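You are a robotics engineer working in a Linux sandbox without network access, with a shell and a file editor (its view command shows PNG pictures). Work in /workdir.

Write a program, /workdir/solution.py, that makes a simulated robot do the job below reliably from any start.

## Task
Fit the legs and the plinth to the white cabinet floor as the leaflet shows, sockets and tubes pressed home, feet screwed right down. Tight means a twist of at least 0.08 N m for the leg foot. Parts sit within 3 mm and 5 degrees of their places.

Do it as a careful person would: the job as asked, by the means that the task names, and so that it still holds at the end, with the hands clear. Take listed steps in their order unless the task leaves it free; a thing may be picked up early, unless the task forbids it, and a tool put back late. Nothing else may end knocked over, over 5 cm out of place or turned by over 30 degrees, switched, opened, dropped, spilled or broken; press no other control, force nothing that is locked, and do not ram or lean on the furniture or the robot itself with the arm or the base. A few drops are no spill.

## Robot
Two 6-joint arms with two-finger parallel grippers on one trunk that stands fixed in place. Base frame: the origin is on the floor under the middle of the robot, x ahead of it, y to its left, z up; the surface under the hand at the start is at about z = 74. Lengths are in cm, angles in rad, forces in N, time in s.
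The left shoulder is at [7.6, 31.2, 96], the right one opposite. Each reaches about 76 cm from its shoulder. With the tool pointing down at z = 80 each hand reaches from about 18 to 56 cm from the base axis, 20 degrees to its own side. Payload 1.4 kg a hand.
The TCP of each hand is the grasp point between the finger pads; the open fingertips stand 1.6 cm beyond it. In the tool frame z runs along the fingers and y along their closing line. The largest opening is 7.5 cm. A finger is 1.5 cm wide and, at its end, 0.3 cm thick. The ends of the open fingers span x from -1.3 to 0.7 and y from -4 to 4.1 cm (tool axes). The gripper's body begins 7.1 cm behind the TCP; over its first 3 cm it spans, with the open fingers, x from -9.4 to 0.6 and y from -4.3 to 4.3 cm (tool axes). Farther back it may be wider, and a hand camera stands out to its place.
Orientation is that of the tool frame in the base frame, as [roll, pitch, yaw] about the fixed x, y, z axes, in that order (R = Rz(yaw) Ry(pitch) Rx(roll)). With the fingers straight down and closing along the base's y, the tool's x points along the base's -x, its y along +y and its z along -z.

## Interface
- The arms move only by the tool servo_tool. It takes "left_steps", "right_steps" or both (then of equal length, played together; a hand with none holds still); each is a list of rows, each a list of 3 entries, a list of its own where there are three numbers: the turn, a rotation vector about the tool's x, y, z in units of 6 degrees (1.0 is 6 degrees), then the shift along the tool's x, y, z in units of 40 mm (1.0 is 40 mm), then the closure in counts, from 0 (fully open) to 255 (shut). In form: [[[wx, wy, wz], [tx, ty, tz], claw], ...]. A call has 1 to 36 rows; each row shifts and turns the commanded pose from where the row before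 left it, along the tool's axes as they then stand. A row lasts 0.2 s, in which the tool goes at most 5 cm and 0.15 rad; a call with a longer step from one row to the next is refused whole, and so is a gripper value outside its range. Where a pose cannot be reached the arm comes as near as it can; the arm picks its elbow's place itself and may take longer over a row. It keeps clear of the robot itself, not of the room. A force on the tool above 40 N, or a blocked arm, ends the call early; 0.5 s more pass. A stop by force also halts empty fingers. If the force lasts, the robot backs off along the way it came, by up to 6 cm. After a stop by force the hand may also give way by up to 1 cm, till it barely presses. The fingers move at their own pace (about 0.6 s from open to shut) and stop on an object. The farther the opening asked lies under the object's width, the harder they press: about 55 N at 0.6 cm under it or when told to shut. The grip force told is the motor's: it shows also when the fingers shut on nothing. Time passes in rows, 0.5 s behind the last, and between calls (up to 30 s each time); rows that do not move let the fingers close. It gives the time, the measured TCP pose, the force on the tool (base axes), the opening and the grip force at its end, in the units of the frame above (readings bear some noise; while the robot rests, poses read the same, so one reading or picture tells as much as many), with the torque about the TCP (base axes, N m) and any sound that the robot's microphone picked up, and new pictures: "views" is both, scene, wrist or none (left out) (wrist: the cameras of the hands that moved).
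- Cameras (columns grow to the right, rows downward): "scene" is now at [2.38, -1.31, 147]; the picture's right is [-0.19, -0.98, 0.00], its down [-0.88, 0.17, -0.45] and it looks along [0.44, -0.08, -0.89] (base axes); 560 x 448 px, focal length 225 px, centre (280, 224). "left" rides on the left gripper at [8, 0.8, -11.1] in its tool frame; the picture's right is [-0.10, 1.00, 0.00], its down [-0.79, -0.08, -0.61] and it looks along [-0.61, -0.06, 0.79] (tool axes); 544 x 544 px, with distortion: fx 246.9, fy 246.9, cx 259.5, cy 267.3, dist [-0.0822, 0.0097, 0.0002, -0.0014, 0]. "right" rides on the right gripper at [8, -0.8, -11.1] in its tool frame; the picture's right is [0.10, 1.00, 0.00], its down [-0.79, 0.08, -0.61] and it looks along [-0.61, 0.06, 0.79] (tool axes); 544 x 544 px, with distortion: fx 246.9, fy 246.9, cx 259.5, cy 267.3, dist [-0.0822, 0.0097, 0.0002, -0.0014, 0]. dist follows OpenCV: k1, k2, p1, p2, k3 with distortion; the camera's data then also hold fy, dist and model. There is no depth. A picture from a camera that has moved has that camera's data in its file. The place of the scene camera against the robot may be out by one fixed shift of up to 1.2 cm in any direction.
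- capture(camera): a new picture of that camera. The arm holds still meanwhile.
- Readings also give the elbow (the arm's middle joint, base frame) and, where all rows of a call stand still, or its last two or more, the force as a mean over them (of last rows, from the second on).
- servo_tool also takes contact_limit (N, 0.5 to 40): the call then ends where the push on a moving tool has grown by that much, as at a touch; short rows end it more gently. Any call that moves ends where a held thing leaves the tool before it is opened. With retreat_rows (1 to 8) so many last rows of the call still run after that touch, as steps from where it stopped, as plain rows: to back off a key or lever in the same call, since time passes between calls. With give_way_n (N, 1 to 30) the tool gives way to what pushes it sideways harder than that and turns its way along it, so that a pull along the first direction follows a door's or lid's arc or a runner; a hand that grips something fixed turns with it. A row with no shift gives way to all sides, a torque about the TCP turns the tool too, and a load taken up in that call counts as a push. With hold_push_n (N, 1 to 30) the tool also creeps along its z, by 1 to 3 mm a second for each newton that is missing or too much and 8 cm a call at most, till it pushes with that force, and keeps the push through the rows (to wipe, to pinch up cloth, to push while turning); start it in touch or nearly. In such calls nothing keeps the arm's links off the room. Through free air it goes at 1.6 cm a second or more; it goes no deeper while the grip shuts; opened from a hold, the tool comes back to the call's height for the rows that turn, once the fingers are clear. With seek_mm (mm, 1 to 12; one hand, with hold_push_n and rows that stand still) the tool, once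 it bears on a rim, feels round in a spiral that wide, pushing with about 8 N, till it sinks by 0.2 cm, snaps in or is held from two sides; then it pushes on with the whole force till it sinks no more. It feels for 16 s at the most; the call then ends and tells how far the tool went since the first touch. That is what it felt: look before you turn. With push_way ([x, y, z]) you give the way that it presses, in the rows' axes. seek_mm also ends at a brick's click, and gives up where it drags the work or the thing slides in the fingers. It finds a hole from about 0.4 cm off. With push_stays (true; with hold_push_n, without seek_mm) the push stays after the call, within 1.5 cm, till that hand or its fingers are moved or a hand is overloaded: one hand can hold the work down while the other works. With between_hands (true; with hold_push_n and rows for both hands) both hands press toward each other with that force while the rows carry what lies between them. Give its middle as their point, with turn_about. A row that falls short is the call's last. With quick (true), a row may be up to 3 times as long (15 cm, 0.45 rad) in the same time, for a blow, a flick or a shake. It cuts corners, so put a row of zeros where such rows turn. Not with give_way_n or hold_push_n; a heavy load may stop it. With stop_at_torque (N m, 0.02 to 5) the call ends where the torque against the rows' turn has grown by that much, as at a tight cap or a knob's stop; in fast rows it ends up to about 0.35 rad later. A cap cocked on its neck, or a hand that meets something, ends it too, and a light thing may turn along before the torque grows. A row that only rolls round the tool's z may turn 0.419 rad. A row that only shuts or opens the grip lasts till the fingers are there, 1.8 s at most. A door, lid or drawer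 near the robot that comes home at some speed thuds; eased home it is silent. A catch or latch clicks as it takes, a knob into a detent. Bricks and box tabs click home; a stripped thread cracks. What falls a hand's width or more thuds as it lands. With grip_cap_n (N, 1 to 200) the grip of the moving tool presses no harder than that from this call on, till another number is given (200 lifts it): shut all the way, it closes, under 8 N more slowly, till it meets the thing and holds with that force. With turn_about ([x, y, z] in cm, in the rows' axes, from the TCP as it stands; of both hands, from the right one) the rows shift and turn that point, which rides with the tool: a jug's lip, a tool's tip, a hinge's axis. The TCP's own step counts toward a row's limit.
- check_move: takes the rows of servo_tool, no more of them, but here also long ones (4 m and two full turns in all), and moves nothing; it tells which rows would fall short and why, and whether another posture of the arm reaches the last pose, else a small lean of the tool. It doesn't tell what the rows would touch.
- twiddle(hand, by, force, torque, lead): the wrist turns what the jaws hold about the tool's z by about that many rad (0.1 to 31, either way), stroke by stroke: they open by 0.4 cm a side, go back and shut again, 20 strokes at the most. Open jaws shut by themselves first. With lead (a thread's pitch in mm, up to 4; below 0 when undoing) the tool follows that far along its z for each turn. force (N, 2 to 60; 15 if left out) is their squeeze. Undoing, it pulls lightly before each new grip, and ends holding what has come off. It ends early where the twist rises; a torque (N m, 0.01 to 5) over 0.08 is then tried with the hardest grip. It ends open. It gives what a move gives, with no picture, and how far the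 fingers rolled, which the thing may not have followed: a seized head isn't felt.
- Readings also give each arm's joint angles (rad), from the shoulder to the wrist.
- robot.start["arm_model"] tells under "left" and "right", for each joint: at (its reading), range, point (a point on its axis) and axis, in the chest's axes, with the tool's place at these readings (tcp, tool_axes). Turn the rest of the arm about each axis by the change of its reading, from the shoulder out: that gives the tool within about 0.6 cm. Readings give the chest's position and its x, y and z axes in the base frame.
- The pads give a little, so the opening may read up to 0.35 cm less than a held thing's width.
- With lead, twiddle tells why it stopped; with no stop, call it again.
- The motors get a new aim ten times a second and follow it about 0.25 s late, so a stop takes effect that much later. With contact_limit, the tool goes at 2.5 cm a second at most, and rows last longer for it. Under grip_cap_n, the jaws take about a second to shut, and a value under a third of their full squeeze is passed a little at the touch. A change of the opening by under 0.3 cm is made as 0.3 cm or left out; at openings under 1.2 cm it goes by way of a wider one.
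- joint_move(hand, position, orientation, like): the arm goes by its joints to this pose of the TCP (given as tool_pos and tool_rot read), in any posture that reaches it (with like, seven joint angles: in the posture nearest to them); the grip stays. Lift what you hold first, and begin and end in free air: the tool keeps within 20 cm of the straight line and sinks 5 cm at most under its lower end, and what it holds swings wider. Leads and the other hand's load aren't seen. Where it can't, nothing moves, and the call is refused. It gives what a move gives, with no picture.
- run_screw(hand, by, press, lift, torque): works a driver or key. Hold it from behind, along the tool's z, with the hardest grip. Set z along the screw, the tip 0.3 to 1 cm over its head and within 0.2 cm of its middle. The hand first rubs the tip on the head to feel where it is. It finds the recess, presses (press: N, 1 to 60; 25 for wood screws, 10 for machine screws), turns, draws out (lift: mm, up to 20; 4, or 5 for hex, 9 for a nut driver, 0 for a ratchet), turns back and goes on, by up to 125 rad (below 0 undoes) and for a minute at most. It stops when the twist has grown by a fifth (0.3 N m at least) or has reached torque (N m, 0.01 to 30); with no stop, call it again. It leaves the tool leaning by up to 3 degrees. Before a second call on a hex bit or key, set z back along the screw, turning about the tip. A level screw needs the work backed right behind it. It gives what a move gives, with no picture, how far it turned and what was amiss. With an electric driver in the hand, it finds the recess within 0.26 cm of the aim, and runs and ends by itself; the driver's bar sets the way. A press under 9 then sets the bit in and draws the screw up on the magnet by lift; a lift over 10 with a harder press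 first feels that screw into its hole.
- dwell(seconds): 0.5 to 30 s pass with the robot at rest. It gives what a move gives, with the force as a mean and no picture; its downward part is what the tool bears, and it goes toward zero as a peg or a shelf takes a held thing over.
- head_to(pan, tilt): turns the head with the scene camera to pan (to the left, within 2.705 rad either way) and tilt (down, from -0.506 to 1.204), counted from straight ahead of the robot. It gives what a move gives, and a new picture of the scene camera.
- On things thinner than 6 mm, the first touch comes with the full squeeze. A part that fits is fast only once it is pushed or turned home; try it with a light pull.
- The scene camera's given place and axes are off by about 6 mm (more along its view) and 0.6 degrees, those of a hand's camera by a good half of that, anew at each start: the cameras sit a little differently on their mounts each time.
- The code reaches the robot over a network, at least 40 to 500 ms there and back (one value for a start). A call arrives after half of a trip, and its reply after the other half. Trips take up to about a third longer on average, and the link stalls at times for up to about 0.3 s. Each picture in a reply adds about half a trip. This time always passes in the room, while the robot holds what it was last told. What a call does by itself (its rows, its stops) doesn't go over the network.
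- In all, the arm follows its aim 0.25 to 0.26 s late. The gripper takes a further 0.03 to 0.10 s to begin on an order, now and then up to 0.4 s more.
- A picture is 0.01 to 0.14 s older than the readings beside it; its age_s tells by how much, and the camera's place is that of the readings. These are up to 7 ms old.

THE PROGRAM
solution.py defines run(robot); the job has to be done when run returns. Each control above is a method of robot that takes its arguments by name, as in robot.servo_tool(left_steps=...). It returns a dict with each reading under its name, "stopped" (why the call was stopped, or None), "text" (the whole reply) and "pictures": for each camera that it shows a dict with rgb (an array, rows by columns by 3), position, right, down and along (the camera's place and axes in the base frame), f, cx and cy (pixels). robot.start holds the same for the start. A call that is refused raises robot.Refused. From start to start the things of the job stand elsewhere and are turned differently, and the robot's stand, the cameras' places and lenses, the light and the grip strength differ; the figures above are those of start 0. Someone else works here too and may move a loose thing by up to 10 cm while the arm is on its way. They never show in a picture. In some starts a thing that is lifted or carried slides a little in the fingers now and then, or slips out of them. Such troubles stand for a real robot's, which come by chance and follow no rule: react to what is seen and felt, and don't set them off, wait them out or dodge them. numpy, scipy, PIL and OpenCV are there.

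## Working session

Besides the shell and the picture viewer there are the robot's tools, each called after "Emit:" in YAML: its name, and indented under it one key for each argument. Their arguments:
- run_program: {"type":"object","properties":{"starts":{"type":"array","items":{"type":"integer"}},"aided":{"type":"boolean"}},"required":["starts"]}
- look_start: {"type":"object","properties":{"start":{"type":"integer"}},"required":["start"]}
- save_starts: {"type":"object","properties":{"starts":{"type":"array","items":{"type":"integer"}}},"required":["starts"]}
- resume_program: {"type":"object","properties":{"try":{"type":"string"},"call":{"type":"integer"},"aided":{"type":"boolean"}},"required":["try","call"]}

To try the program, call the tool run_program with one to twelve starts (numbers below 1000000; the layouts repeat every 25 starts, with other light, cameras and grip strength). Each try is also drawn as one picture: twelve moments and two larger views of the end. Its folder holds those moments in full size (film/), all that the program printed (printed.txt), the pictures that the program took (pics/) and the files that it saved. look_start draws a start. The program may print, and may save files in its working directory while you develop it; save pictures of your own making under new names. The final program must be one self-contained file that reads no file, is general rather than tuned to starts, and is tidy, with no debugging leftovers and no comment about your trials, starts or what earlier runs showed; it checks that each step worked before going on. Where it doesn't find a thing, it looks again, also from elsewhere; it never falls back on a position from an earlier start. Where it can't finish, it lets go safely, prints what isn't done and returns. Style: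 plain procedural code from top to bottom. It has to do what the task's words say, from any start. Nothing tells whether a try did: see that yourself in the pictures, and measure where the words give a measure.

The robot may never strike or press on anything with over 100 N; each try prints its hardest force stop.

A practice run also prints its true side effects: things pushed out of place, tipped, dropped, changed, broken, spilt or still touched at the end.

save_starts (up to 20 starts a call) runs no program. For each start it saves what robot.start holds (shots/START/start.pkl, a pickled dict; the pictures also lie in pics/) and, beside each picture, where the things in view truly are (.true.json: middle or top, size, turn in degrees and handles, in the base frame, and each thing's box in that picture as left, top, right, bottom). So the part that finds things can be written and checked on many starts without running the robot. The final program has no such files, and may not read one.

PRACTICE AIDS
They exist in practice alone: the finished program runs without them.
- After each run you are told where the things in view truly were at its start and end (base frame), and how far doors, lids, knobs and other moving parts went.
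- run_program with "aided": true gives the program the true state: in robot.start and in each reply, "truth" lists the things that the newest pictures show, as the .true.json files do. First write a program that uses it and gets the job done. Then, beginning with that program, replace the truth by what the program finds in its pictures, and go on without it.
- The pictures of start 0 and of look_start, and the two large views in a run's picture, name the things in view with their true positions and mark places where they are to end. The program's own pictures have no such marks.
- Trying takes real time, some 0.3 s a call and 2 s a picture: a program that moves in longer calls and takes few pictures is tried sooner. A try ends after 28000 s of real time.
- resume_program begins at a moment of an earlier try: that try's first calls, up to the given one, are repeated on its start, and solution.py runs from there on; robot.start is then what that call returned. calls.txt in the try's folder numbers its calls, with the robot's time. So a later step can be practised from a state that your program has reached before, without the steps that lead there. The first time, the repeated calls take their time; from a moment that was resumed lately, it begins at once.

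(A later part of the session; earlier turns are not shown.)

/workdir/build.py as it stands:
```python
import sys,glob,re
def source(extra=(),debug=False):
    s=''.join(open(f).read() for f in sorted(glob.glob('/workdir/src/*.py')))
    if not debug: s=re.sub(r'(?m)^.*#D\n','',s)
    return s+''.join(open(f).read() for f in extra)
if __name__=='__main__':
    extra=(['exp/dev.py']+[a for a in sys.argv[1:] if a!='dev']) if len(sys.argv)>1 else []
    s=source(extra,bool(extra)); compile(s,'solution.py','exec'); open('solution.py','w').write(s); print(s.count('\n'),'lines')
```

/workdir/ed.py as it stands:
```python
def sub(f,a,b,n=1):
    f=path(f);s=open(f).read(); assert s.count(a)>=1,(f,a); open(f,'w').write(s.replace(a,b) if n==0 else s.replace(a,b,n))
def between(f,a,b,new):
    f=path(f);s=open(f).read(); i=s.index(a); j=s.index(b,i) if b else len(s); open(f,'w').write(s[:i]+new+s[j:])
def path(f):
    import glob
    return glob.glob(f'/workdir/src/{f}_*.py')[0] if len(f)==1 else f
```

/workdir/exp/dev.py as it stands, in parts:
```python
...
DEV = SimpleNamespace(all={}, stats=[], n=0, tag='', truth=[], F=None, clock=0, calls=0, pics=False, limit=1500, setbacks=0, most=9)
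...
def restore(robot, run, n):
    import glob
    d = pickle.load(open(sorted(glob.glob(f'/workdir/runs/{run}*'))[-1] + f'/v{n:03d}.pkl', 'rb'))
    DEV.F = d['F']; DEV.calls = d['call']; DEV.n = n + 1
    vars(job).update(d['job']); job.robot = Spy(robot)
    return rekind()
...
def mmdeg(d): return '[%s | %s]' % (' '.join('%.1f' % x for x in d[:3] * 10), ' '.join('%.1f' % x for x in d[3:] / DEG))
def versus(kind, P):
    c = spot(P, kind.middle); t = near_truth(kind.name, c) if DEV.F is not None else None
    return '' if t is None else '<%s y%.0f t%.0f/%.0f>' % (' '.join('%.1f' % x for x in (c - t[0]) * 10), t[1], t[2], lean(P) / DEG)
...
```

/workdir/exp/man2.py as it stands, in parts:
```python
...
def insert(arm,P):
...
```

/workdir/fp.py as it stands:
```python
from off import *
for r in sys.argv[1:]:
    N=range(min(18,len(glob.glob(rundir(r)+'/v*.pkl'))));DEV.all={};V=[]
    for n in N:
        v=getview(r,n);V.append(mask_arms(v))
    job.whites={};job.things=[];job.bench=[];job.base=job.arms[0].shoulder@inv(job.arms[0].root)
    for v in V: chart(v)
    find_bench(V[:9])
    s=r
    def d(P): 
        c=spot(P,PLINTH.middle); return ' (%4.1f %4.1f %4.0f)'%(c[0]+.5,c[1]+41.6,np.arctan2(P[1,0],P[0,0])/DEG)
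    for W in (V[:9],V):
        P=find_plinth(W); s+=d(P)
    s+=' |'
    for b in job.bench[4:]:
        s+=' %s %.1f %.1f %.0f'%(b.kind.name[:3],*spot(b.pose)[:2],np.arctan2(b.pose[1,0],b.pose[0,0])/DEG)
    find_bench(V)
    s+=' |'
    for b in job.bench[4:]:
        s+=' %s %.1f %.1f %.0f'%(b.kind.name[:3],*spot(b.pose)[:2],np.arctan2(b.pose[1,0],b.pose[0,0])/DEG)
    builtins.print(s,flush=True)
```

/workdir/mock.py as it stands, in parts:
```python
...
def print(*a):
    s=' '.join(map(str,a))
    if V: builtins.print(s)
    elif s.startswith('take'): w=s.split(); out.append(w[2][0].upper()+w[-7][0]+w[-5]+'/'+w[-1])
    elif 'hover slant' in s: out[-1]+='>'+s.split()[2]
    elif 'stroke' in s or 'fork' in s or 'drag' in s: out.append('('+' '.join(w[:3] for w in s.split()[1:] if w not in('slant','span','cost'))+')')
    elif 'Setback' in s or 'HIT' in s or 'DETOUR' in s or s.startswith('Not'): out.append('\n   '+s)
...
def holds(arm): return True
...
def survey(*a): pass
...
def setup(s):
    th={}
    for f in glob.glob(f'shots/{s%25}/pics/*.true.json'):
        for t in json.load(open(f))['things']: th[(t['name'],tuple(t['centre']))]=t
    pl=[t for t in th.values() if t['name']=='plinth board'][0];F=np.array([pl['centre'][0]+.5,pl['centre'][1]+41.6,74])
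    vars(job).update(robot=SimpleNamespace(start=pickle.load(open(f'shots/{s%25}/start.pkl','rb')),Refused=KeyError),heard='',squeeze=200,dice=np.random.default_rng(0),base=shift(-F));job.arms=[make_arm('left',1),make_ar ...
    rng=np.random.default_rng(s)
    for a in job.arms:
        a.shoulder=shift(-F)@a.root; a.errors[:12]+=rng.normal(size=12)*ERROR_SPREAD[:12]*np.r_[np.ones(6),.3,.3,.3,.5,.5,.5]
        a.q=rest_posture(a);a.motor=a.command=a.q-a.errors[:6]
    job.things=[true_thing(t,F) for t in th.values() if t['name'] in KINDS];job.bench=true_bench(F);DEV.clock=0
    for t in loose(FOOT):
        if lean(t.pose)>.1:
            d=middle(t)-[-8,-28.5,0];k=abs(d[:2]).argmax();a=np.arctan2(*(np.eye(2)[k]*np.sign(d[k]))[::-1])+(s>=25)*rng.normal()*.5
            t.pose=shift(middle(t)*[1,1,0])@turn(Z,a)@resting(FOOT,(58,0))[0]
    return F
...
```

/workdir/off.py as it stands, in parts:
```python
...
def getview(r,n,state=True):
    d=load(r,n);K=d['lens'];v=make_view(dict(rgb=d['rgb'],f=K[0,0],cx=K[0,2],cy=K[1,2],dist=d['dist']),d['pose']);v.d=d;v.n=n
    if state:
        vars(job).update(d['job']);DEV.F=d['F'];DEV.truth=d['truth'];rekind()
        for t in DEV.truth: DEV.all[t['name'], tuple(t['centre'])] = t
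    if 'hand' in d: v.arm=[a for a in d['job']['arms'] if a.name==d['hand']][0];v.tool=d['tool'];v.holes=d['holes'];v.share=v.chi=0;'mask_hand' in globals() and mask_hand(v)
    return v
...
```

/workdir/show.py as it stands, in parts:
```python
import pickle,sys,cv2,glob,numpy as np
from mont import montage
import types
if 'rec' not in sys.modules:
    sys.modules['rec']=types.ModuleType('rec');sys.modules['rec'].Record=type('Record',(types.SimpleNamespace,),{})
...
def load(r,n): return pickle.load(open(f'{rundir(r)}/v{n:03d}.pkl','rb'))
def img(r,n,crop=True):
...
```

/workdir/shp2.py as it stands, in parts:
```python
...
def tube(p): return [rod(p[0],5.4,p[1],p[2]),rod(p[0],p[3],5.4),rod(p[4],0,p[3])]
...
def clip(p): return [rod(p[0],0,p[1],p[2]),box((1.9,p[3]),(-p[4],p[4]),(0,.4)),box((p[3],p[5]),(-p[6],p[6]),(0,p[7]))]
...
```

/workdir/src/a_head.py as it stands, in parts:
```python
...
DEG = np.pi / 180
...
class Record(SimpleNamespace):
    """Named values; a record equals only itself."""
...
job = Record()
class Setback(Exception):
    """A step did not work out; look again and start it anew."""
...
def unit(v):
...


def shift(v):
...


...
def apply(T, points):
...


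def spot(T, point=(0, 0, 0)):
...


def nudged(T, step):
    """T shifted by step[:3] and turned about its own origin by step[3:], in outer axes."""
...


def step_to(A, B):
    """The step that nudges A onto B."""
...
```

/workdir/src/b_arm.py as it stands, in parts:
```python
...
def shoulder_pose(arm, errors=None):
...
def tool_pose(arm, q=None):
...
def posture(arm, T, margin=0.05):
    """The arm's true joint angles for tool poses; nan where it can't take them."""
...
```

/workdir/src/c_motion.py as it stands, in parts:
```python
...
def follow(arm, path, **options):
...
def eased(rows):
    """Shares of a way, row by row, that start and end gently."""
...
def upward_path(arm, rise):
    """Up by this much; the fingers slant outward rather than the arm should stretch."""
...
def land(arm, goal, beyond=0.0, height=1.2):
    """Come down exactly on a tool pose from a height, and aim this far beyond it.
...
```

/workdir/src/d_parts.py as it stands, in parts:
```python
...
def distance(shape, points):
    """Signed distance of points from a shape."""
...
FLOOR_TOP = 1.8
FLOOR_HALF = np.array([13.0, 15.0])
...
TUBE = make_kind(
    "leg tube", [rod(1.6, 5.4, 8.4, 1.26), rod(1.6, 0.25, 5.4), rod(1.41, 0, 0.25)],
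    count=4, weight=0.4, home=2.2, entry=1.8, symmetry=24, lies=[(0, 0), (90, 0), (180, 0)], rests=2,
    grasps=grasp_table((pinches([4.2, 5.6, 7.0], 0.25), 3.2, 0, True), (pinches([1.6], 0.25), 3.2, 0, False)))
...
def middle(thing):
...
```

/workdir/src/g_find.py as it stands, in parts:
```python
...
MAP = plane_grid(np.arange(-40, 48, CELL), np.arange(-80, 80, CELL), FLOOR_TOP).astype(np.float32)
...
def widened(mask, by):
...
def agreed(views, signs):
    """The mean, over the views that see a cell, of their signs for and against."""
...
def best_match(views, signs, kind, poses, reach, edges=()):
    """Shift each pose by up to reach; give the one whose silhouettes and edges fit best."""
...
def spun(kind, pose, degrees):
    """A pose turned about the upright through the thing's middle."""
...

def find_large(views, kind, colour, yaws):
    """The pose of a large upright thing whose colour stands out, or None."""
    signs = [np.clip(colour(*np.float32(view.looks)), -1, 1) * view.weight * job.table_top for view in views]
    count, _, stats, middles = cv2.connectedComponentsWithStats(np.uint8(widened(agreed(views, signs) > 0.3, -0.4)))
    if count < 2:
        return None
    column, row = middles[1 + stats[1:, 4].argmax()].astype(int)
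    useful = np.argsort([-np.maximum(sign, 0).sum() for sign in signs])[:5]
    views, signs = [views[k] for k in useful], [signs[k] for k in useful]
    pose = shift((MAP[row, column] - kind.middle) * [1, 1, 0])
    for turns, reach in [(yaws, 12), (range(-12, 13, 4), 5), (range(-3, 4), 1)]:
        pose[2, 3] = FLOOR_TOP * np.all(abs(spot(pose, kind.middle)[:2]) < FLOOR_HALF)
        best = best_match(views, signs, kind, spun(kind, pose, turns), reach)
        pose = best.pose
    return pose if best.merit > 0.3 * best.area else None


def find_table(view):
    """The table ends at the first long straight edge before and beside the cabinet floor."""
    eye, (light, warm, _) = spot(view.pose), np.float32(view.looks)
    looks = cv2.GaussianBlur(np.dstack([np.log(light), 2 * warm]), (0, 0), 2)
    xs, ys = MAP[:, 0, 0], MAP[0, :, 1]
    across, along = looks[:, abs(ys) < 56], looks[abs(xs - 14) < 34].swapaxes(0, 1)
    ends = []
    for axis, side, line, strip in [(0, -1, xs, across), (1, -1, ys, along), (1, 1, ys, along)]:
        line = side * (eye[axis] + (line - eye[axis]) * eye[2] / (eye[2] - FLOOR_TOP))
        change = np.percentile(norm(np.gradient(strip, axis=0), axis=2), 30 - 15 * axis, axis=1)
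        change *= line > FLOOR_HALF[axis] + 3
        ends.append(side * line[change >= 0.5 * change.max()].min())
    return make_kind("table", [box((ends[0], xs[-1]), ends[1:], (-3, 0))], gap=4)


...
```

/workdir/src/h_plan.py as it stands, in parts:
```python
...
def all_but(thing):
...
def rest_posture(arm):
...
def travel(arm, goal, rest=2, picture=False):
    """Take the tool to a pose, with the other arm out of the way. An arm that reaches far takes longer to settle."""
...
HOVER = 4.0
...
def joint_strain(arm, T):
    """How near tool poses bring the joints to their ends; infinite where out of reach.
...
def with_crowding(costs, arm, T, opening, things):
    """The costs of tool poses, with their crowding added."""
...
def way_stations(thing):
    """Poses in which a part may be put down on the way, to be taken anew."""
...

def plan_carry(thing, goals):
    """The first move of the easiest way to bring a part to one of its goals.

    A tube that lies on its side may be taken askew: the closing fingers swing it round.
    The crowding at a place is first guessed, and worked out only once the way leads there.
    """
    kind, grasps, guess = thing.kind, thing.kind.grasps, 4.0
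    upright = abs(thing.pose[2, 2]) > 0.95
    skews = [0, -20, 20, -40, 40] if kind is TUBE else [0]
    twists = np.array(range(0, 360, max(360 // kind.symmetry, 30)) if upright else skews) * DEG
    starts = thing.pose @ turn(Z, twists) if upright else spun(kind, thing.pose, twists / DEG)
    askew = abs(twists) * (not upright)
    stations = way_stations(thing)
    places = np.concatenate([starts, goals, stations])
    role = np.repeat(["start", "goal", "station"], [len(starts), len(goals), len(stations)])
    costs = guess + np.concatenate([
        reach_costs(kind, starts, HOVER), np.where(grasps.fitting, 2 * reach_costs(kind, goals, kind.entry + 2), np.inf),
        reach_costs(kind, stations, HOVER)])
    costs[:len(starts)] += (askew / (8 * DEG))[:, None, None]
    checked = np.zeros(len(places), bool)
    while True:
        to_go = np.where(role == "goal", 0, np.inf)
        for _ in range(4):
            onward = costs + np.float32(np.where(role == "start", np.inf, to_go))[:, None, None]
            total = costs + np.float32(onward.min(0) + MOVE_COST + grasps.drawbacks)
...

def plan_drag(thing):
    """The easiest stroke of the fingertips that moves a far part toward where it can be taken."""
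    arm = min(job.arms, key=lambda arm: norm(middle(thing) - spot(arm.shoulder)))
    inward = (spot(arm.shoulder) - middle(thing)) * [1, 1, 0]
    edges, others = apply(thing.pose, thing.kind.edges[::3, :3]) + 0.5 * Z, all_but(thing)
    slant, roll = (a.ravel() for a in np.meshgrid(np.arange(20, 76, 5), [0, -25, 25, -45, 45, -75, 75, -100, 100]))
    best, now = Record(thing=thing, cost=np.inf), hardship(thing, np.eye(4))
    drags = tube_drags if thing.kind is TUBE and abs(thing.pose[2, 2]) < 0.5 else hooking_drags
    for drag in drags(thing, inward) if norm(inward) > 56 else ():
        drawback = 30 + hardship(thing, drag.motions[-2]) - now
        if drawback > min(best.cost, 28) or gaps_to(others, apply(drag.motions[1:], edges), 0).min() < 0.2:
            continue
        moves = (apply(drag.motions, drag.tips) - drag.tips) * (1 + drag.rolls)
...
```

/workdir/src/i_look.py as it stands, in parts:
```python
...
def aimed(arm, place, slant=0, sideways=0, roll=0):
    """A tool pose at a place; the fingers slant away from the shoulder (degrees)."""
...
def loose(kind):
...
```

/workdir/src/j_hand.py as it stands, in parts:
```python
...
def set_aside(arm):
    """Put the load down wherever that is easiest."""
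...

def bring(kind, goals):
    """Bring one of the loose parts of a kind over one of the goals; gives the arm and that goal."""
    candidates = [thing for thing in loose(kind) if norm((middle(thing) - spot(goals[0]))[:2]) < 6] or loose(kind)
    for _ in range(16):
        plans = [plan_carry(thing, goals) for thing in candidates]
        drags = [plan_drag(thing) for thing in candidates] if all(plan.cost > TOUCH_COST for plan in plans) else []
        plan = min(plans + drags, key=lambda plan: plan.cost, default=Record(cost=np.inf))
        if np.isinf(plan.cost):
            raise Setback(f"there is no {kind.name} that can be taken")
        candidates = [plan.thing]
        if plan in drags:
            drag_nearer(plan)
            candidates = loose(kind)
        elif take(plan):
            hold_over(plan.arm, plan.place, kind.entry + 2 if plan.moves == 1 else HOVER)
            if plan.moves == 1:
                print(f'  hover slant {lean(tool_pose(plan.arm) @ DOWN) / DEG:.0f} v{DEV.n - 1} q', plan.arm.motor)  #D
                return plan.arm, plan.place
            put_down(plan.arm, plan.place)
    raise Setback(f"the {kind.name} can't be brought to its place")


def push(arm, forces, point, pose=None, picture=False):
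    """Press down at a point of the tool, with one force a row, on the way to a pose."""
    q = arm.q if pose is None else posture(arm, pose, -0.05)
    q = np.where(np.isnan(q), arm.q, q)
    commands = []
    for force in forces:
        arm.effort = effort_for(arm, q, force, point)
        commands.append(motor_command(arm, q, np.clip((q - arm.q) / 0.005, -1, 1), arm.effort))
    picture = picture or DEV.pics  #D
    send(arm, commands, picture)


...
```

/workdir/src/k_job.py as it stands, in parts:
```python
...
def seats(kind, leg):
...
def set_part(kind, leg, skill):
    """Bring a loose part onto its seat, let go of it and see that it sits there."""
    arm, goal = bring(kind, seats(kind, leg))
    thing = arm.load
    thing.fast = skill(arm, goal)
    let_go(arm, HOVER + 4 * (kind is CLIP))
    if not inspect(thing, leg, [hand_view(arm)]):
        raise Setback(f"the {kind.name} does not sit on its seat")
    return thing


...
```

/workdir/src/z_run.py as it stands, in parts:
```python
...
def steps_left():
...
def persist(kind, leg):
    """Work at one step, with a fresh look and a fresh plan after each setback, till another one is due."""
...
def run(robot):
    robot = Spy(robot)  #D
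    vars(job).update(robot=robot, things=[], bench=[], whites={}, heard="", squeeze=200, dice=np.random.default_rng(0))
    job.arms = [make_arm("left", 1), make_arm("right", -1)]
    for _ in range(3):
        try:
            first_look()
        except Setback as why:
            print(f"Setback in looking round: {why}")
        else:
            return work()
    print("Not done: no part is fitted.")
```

```bash
cd /workdir && sed -n '/^def follow_together/,/^def land/p' src/c_motion.py && cat > /tmp/p.py <<'EOF'
import sys; sys.path.insert(0,'/workdir')
from ed import *
between('g','def find_large(','def find_table(','''def find_large(views, kind, colour, yaws):
    """The pose of a large upright thing whose colour stands out on the table, or None."""
    signs = [np.clip(colour(*np.float32(view.looks)), -1, 1) * view.weight * widened(job.table_top, -2) for view in views]
    _, blots, stats, middles = cv2.connectedComponentsWithStats(np.uint8(widened(agreed(views, signs) > 0.3, -0.4)))
    found = [Record(merit=0, pose=None)]
    for blot in 1 + np.argsort(-stats[1:, 4])[:3]:
        column, row = middles[blot].astype(int)
        near = widened(blots == blot, 8)
        useful = np.argsort([-np.maximum(sign[near], 0).sum() for sign in signs])[:5]
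        pose = shift((MAP[row, column] - kind.middle) * [1, 1, 0])
        for turns, reach in [(yaws, 12), (range(-12, 13, 4), 5), (range(-3, 4), 1)]:
            pose[2, 3] = FLOOR_TOP * np.all(abs(spot(pose, kind.middle)[:2]) < FLOOR_HALF)
            best = best_match([views[k] for k in useful], [signs[k] for k in useful], kind, spun(kind, pose, turns), reach)
            pose = best.pose
        on_table = distance(job.bench[0].kind.shape, apply(pose, kind.edges[:, :3]) * [1, 1, 0] - Z) < 0
        found += [best] * int(best.merit > 0.3 * best.area and on_table.mean() > 0.7)
    return max(found, key=lambda match: match.merit).pose


''')
sub('h','def plan_carry(thing, goals):','def plan_carry(thing, goals, holds):')
sub('h','''    """The first move of the easiest way to bring a part to one of its goals.
''','''    """The first move of the easiest way to bring a part to one of its goals, in one of these holds.
''')
sub('h','np.where(grasps.fitting, 2 * reach','np.where(holds, 2 * reach')
sub('h','def plan_carry(thing, goals, holds):','def plan_carry(thing, goals, fitting):')
sub('h','in one of these holds.','in a fitting grasp.')
sub('h','np.where(holds, 2 * reach','np.where(fitting, 2 * reach')
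sub('h','''def plan_drag(thing):
    """The easiest stroke of the fingertips that moves a far part toward where it can be taken."""
    arm = min(job.arms, key=lambda arm: norm(middle(thing) - spot(arm.shoulder)))
    inward = (spot(arm.shoulder) - middle(thing)) * [1, 1, 0]
''','''def nearest_arm(thing):
    return min(job.arms, key=lambda arm: norm(middle(thing) - spot(arm.shoulder)))


def to_shoulder(thing):
    return (spot(nearest_arm(thing).shoulder) - middle(thing)) * [1, 1, 0]


def plan_rake(arm, tube):
    """The first and last tool pose of the stroke that best rolls a lying tube nearer under the held one."""
    axis = tube.pose[:3, 2] * np.sign(tube.pose[:3, 2] @ to_shoulder(tube))
    behind = np.cross(axis, Z) * np.sign(np.cross(Z, axis) @ to_shoulder(tube))
    along, beyond, slant, roll = (a.ravel() for a in np.meshgrid(
        np.arange(0, 3.1, 0.5), np.arange(0.2, 3.3, 0.3), np.arange(45, 76, 2.5), range(-110, 111, 10)))
    hands, touch = aimed(arm, middle(tube), slant, 0, roll), middle(tube) + np.outer(along, axis)
    ahead = -(hands @ arm.grip)[:, :3, 2]
    above = unit(np.cross(axis, ahead)) * np.sign(np.cross(axis, behind)[2])
    ends = touch + 2.5 * above + beyond[:, None] * ahead
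    rims = ends - 1.6 * above - touch
    lengths = rims @ behind - 0.4
    first = shift(ends - spot(hands @ arm.grip)) @ hands
    last = shift(np.outer(-2 * lengths, behind) + np.outer(0.9 - rims[:, 2], Z)) @ first
    costs = np.where((lengths > 0.3) & (rims[:, 2] > -1.2), 0.1 * along ** 2 - 3 * lengths, np.inf)
    for poses in (first, last):
        costs += 0.3 * (joint_strain(arm, poses) + joint_strain(arm, shift(HOVER * Z) @ poses))
        costs = with_crowding(costs, arm, poses, arm.width, all_but(tube))
    if np.isinf(costs.min()):
        raise Setback("a leg tube lies too far out")
    print('  rake', *(round(float(a[costs.argmin()]), 1) for a in (along, beyond, slant, roll, lengths, costs)), posture(arm, first[costs.argmin()]))  #D
    return first[costs.argmin()], last[costs.argmin()]


def plan_drag(thing):
    """The easiest stroke of the fingertips that moves a far part toward where it can be taken."""
    arm, inward = nearest_arm(thing), to_shoulder(thing)
''')
sub('j','def bring(kind, goals):','def bring(kind, goals, allowed=True):')
sub('j','plans = [plan_carry(thing, goals) for','plans = [plan_carry(thing, goals, kind.grasps.fitting & allowed) for')
sub('j','''def push(arm, forces''','''def rake_nearer(tube):
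    """Roll a tube that lies beyond the fingertips nearer, under another one that is held by its end."""
    arm, grasps = nearest_arm(tube), TUBE.grasps.poses
    end_on = (grasps[:, 2, 2] < -0.999) & (grasps[:, 2, 3] > 7)
    bring(TUBE, way_stations(tube), np.outer([other is arm for other in job.arms], end_on))
    first, last = plan_rake(arm, tube)
    travel(arm, shift(HOVER * Z) @ first)
    land(arm, first, height=HOVER)
    print('    landed', mmdeg(step_to(first, tool_pose(arm))), arm.motor)  #D
    follow(arm, posture(arm, nudged(first, np.outer(eased(16), step_to(first, last))), -0.1), rest=1, press=1.5)
    print('    ended', mmdeg(step_to(last, tool_pose(arm))), arm.motor)  #D
    tube.pose = shift((spot(last) - spot(first)) * [0.5, 0.5, 0]) @ tube.pose
    follow(arm, upward_path(arm, HOVER), rest=0)
    set_aside(arm)
    survey([], middle(tube), 11)
    print('    raked', versus(TUBE, tube.pose))  #D


def secure_last_tube():
    """While there is still another tube to rake with, see that the fingertips can get at the last one."""
    for _ in range(4):
        far = max(loose(TUBE), key=lambda tube: norm(to_shoulder(tube)), default=None)
        if len(loose(TUBE)) == 2 and norm(to_shoulder(far)) > 72 and np.isinf(plan_drag(far).cost):
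            rake_nearer(far)


def push(arm, forces''')
sub('k','''    arm, goal = bring(kind, seats(kind, leg))
''','''    if kind is TUBE:
        secure_last_tube()
    arm, goal = bring(kind, seats(kind, leg))
''')
EOF
python3 /tmp/p.py && python3 build.py && grep -n "plan_carry" src/*.py && cat > /tmp/t.py <<'EOF'
import sys; sys.argv=['x','-v']; sys.path.insert(0,'/workdir')
import mock
from mock import *
F=setup(7)
for a in job.arms: a.errors[6]=-1.9
job.arms[0].errors[:6]=np.array([ 0.1,0.2,-0.5,-3.8,-0.5,-4.9])*DEG
for a in job.arms: a.q=rest_posture(a);a.motor=a.command=a.q-a.errors[:6]
for k,l in steps_left()[:8]: persist(k,l)
EOF
python3 /tmp/t.py | grep -v "^    \(land \|[0-9]*N\)\|SET\|hover" | cut -c1-170 | tail -42
```

```text
def follow_together(paths, rest=2, picture=False, press=0):
    """Take each of these arms along its run of postures, one a row: through free air, or pressing down."""
    runs = {arm: path_commands(arm, np.vstack([arm.q, path]), rest, press) for arm, path in paths.items()}
    play({arm: commands for arm, (commands, _) in runs.items()}, picture)
    for arm, (_, run) in runs.items() if rest >= 2 and not press else ():
        short = np.clip((paths[arm][-1] - arm.q) * np.sign(run), -0.01, 0.01)
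        telling = (abs(run) > 0.008) | (short > 0)
        arm.lag = np.clip(arm.lag + 0.5 * short * telling * np.array([run > 0, run < 0]), -0.02, 0.02)


def follow(arm, path, **options):
    follow_together({arm: path}, **options)


def eased(rows):
    """Shares of a way, row by row, that start and end gently."""
    t = np.arange(1, rows + 1) / rows
    return t * t * (3 - 2 * t)


def straight_path(arm, goal, rows):
    start = tool_pose(arm)
    path = posture(arm, nudged(start, np.outer(eased(rows), step_to(start, goal))), 0.0)
    if np.isnan(path[-1]).any():
        raise Setback("a pose is out of reach")
    return path[~np.isnan(path).any(1)]


def upward_path(arm, rise):
    """Up by this much; the fingers slant outward rather than the arm should stretch."""
    start, path = tool_pose(arm), [arm.q]
    slants = np.outer(np.arange(0, 45, 0.5) * DEG, unit(np.cross(spot(start) - spot(arm.shoulder), Z)))
    for lift in eased(int(rise / 1.2) + 2) * rise:
        postures = posture(arm, nudged(shift(lift * Z) @ start, np.c_[0 * slants, slants]), -0.03)
        path += list(postures[postures[:, 2] > min(arm.q[2], STRETCHED) - 0.01][:1])


def land(arm, goal, beyond=0.0, height=1.2):
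2546 lines
src/h_plan.py:198:def plan_carry(thing, goals, fitting):
src/j_hand.py:106:        plans = [plan_carry(thing, goals, kind.grasps.fitting & allowed) for thing in candidates]
    clear by 1 [0.05 1.03]
    landed [-0.0 -0.0 -0.0 | -0.0 0.0 0.0] [-0.23  1.55 -0.93 -0.09 -0.05 -1.2 ]
    pinched 0.0
    dragged 
drag leg tube [19. 25.  2.] by [-4.  4.] turn -45 slant 60 opening 0.0 cost 27
    landed [-0.0 -0.0 -0.0 | 0.0 -0.0 -0.0] [-0.42  1.51 -0.91  0.01  0.07  1.35]
    pinched 0.0
    dragged 
take leg tube [19. 27.  2.] left slant 50 moves 3 cost 34
  shut 0.0 [0.0 0.0 -0.0 | 0.0 0.0 0.0]
take leg tube [-10.  36.   2.] left slant 30 moves 2 cost 16
  shut 0.0 [-0.0 -0.0 0.0 | -0.0 -0.0 0.0]
take leg tube [-10.  44.   4.] left slant 0 moves 1 cost 6
    clear by 2 [0.66 0.66 0.89]
  shut 0.0 [-0.0 -0.0 0.0 | 0.0 0.0 0.0]
  rake 0.5 3.2 75.0 -90.0 2.6 -7.6 [-0.2   1.51 -0.74 -0.49  0.07  1.55]
    landed [-0.0 -0.0 0.0 | -0.0 -0.0 -0.0] [-0.2   1.51 -0.73 -0.43  0.08  1.64]
    ended [-0.0 0.0 0.0 | 0.0 -0.0 -0.0] [-0.26  1.3  -0.31 -0.65  0.13  1.62]
    raked 
take leg tube [-10.  44.   4.] left slant 60 moves 1 cost 12
  shut 0.0 [-0.0 -0.0 0.0 | -0.0 -0.0 0.0]
drag leg tube [24. 33.  2.] by [-2. -1.] turn 0 slant 70 opening 0.0 cost 37
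    clear by 1 [0.08 1.07]
    landed [-0.0 -0.0 0.0 | 0.0 -0.0 -0.0] [-0.07  1.62 -1.03 -0.16 -0.05 -1.2 ]
    pinched 0.0
    dragged 
drag leg tube [23. 33.  2.] by [-2. -1.] turn 0 slant 70 opening 0.0 cost 36
    landed [-0.0 -0.0 0.0 | -0.0 -0.0 -0.0] [-0.09  1.61 -1.   -0.18 -0.05 -1.2 ]
    pinched 0.0
    dragged 
drag leg tube [22. 33.  2.] by [-3. -1.] turn 0 slant 65 opening 0.0 cost 34
    landed [-0.0 -0.0 0.0 | 0.0 -0.0 0.0] [-0.22  1.58 -1.   -0.05  0.08  1.36]
    pinched 0.0
    dragged 
drag leg tube [21. 32.  2.] by [-6. -2.] turn 49 slant 60 opening 0.0 cost 29
    landed [-0.0 -0.0 -0.0 | 0.0 0.0 -0.0] [-0.04  1.56 -1.01  0.06 -0.04 -1.19]
    pinched 0.0
    dragged 
take leg tube [20. 31.  2.] left slant 50 moves 2 cost 30
  shut 0.0 [-0.0 0.0 0.0 | 0.0 -0.0 0.0]
take leg tube [-10.  36.   2.] left slant 35 moves 1 cost 12
  shut 0.0 [-0.0 -0.0 0.0 | -0.0 -0.0 -0.0]
```

```bash
cd /workdir; (python3 fp.py 034_start50 028_start9 034_start51 034_start60 034_start32 033_start12 > /tmp/a.txt 2>&1 & python3 fp.py 034_start72 034_start66 032_start17 032_start23 033_start14 028_start0 > /tmp/b.txt 2>&1; wait); cat /tmp/a.txt /tmp/b.txt; grep -a "SET leg tube\|drag\|take leg tube" runs/034_start32/log.txt | cut -c1-120; cat exp/e21.py | head -12
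```

```text
034_start50 ( 0.1 -1.3  -92) (-0.1 -0.3  -90) | blo -8.4 -28.4 -2 lea 24.5 -5.1 2 | blo -8.2 -28.6 -1 lea 24.5 -4.8 0
028_start9 ( 0.9 -1.3  -89) (-0.1 -0.1  -90) | blo -8.0 -28.8 -2 lea 22.2 9.0 7 | lea 22.2 8.9 8
034_start51 ( 0.5 -0.1  -92) (-0.1  0.1  -90) | blo -8.0 -28.4 0 lea 27.5 2.7 -4 | blo -8.0 -28.2 0 lea 27.5 2.3 -3
034_start60 ( 0.5 -0.7  -92) (-0.1  0.1  -90) | blo -8.0 -28.4 0 lea 26.2 12.8 -7 | blo -8.0 -28.4 0 lea 26.2 12.8 -7
034_start32 ( 0.7 -0.5  -92) ( 0.3 -0.1  -91) | blo -8.0 -28.2 0 lea 20.5 -10.1 4 | blo -8.0 -28.6 0 lea 20.5 -9.7 4
033_start12 ( 1.1  0.1  -91) ( 0.1  0.1  -90) | blo -8.0 -28.6 -1 lea 21.5 -4.9 4 | blo -8.0 -28.4 0 lea 21.5 -4.7 4
034_start72 ( 0.5 -0.7  -91) (-0.1 -0.1  -90) | blo -8.0 -28.2 0 lea 27.3 5.1 4 | blo -8.0 -28.4 -1 lea 27.1 5.5 3
034_start66 ( 0.9 -0.7  -92) ( 0.3 -0.1  -90) | blo -8.0 -28.4 0 lea 24.5 8.1 3 | blo -8.0 -28.6 1 lea 24.3 8.1 3
032_start17 ( 0.3 -0.9  -92) ( 0.1 -0.1  -91) | blo -8.0 -28.4 0 lea 26.0 2.5 -19 | blo -8.0 -28.4 0 lea 26.2 2.7 -19
032_start23 ( 1.1 -2.1  -91) ( 0.3  0.1  -90) | blo -8.0 -28.8 0 lea 29.3 3.1 13 | blo -8.0 -28.4 0 lea 29.3 2.9 13
033_start14 ( 0.5 -0.9  -91) ( 0.3 -0.1  -90) | blo -8.2 -28.4 0 lea 26.2 8.6 -6 | blo -8.0 -28.4 0 lea 26.0 8.6 -6
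028_start0 ( 0.9 -0.5  -91) (-0.1 -0.1  -90) | blo -8.0 -28.4 0 lea 24.5 -4.7 2 | blo -8.0 -28.4 1 lea 24.5 -4.6 1
 139  378 take leg tube [ 9. 25.  2.] left slant 45 moves 2 cost 22
 153  416 take leg tube [-8.  0.  3.] right slant 45 moves 1 cost 11
 171  464   SET leg tube 0 fast True v39 0.66 [-0.0 0.0 -1.3 | -0.0 -0.0 0.0] <-0.0 0.0 -0.0 y129 t0/0>
 171  464 take leg tube [ 2. 44.  2.] left slant 10 moves 2 cost 20
 185  502 take leg tube [-10.  44.   2.] left slant 35 moves 1 cost 11
 202  542   SET leg tube 1 fast True v44 0.75 [-0.1 -0.6 0.7 | 2.3 2.7 -0.1] <-0.0 0.0 -0.0 y126 t0/0>
 202  542 drag leg tube [20. 24.  2.] by [-2.  2.] turn 0 slant 65 opening 0.0 cost 33
 211  567     dragged <-0.5 -2.4 -0.1 y129 t90/90>
 226  624 drag leg tube [20. 25.  2.] by [-5.  4.] turn -47 slant 60 opening 0.0 cost 28
 237  658     dragged <-5.6 12.2 0.1 y126 t90/90>
 257  728 drag leg tube [20. 26.  2.] by [-4.  4.] turn -43 slant 60 opening 0.0 cost 32
 265  752     dragged <-4.0 13.0 -0.2 y124 t90/90>
 279  800 drag leg tube [20. 26.  2.] by [-7.  2.] turn 0 slant 55 opening 4.3 cost 30
 288  824     dragged <2.4 5.9 -0.1 y116 t90/90>
 300  859 take leg tube [14. 26.  2.] left slant 45 moves 2 cost 27
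 314  896 take leg tube [-8.  0.  3.] right slant 50 moves 1 cost 11
 333  946   SET leg tube 2 fast True v81 0.52 [0.1 0.1 0.0 | -0.0 0.2 0.0] <0.0 0.0 -0.0 y-138 t0/0>
import traceback
def run(robot):
    restore(robot, '024_start2', 112)
    job.squeeze = 200
    try:
        DEV.most = 1; DEV.limit = 680
        print(persist(PLINTH, 0))
        for a in job.arms: park(a)
    except Exception:
        print(traceback.format_exc()[-900:])
```

```bash
cd /workdir && cat > exp/e23.py <<'EOF'
import traceback
def run(robot):
    restore(robot, '034_start32', 44)
    t = job.things[-1]; t.seat = 1; t.pose = seats(TUBE, 1)[0]
    try:
        DEV.most = 5; DEV.limit = 760
        for k, l in steps_left()[:4]: print(persist(k, l))
    except Exception:
        print(traceback.format_exc()[-900:])
EOF
python3 build.py exp/e23.py; python3 -c "
from off import *
print(load('034_start32',44)['call'])"
```

```text
2720 lines
202
```

Emit:
resume_program:
  try: "034_start32"
  call: 202
  aided: true

```text
start 32: the program ran to its end; ended at 1028 s after 157 calls; force stops 0; side effects: none; picture: runs/035_start32/film.png
truly, at the start (base frame, cm): plinth clip middle [55.3, -69.0, 75.7], turned 0.0 degrees; plinth clip middle [74.2, -49.5, 75.7], turned -155.0 degrees; plinth board middle [54.0, -55.6, 78.9], turned -180.0 degrees; leg socket middle [38.0, 13.6, 75.6], turned 56.0 degrees; leg tube middle [74.5, 10.4, 75.6], turned -141.0 degrees; leg foot middle [61.0, -42.5, 75.7], turned 86.0 degrees; leg socket middle [45.7, 30.8, 75.6], turned -40.0 degrees; leg tube middle [63.6, 10.8, 75.6], turned 154.0 degrees; leg foot middle [38.3, -33.3, 75.7], turned -8.0 degrees; leg socket middle [48.1, 9.1, 75.6], turned -107.0 degrees; leg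 tube middle [80.6, 20.4, 75.6], turned 112.0 degrees; leg foot middle [36.5, -17.1, 75.7], turned -10.0 degrees; leg socket middle [47.2, 20.3, 75.6], turned -93.0 degrees; leg tube middle [56.5, 29.7, 75.6], turned 178.0 degrees; leg foot middle [36.1, -47.5, 75.7], turned -141.0 degrees; cabinet floor middle [54.5, -14.0, 74.9], turned -90.0 degrees
truly, at the end (base frame, cm): plinth clip middle [55.3, -69.0, 75.7], turned 0.0 degrees; plinth clip middle [74.2, -49.5, 75.7], turned -155.0 degrees; plinth board middle [54.0, -55.6, 78.9], turned -180.0 degrees; leg socket middle [59.7, -24.5, 76.4], turned 0.0 degrees; leg tube middle [46.0, -24.5, 80.4], turned 174.0 degrees; leg foot middle [61.0, -42.5, 75.7], turned 86.0 degrees; leg socket middle [46.0, -3.5, 76.5], turned -180.0 degrees; leg tube middle [59.7, -24.5, 80.4], turned 129.0 degrees; leg foot middle [38.3, -33.3, 75.7], turned -8.0 degrees; leg socket middle [59.7, -3.5, 76.5], turned -90.0 degrees; leg tube middle [80.6, 20.4, 75.6], turned 112.0 degrees; leg foot middle [36.5, -17.1, 75.7], turned -10.0 degrees; leg socket middle [46.0, -24.5, 76.5], turned -180.0 degrees; leg tube middle [59.7, -3.5, 80.4], turned 126.0 degrees; leg foot middle [36.1, -47.5, 75.7], turned -141.0 degrees
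```

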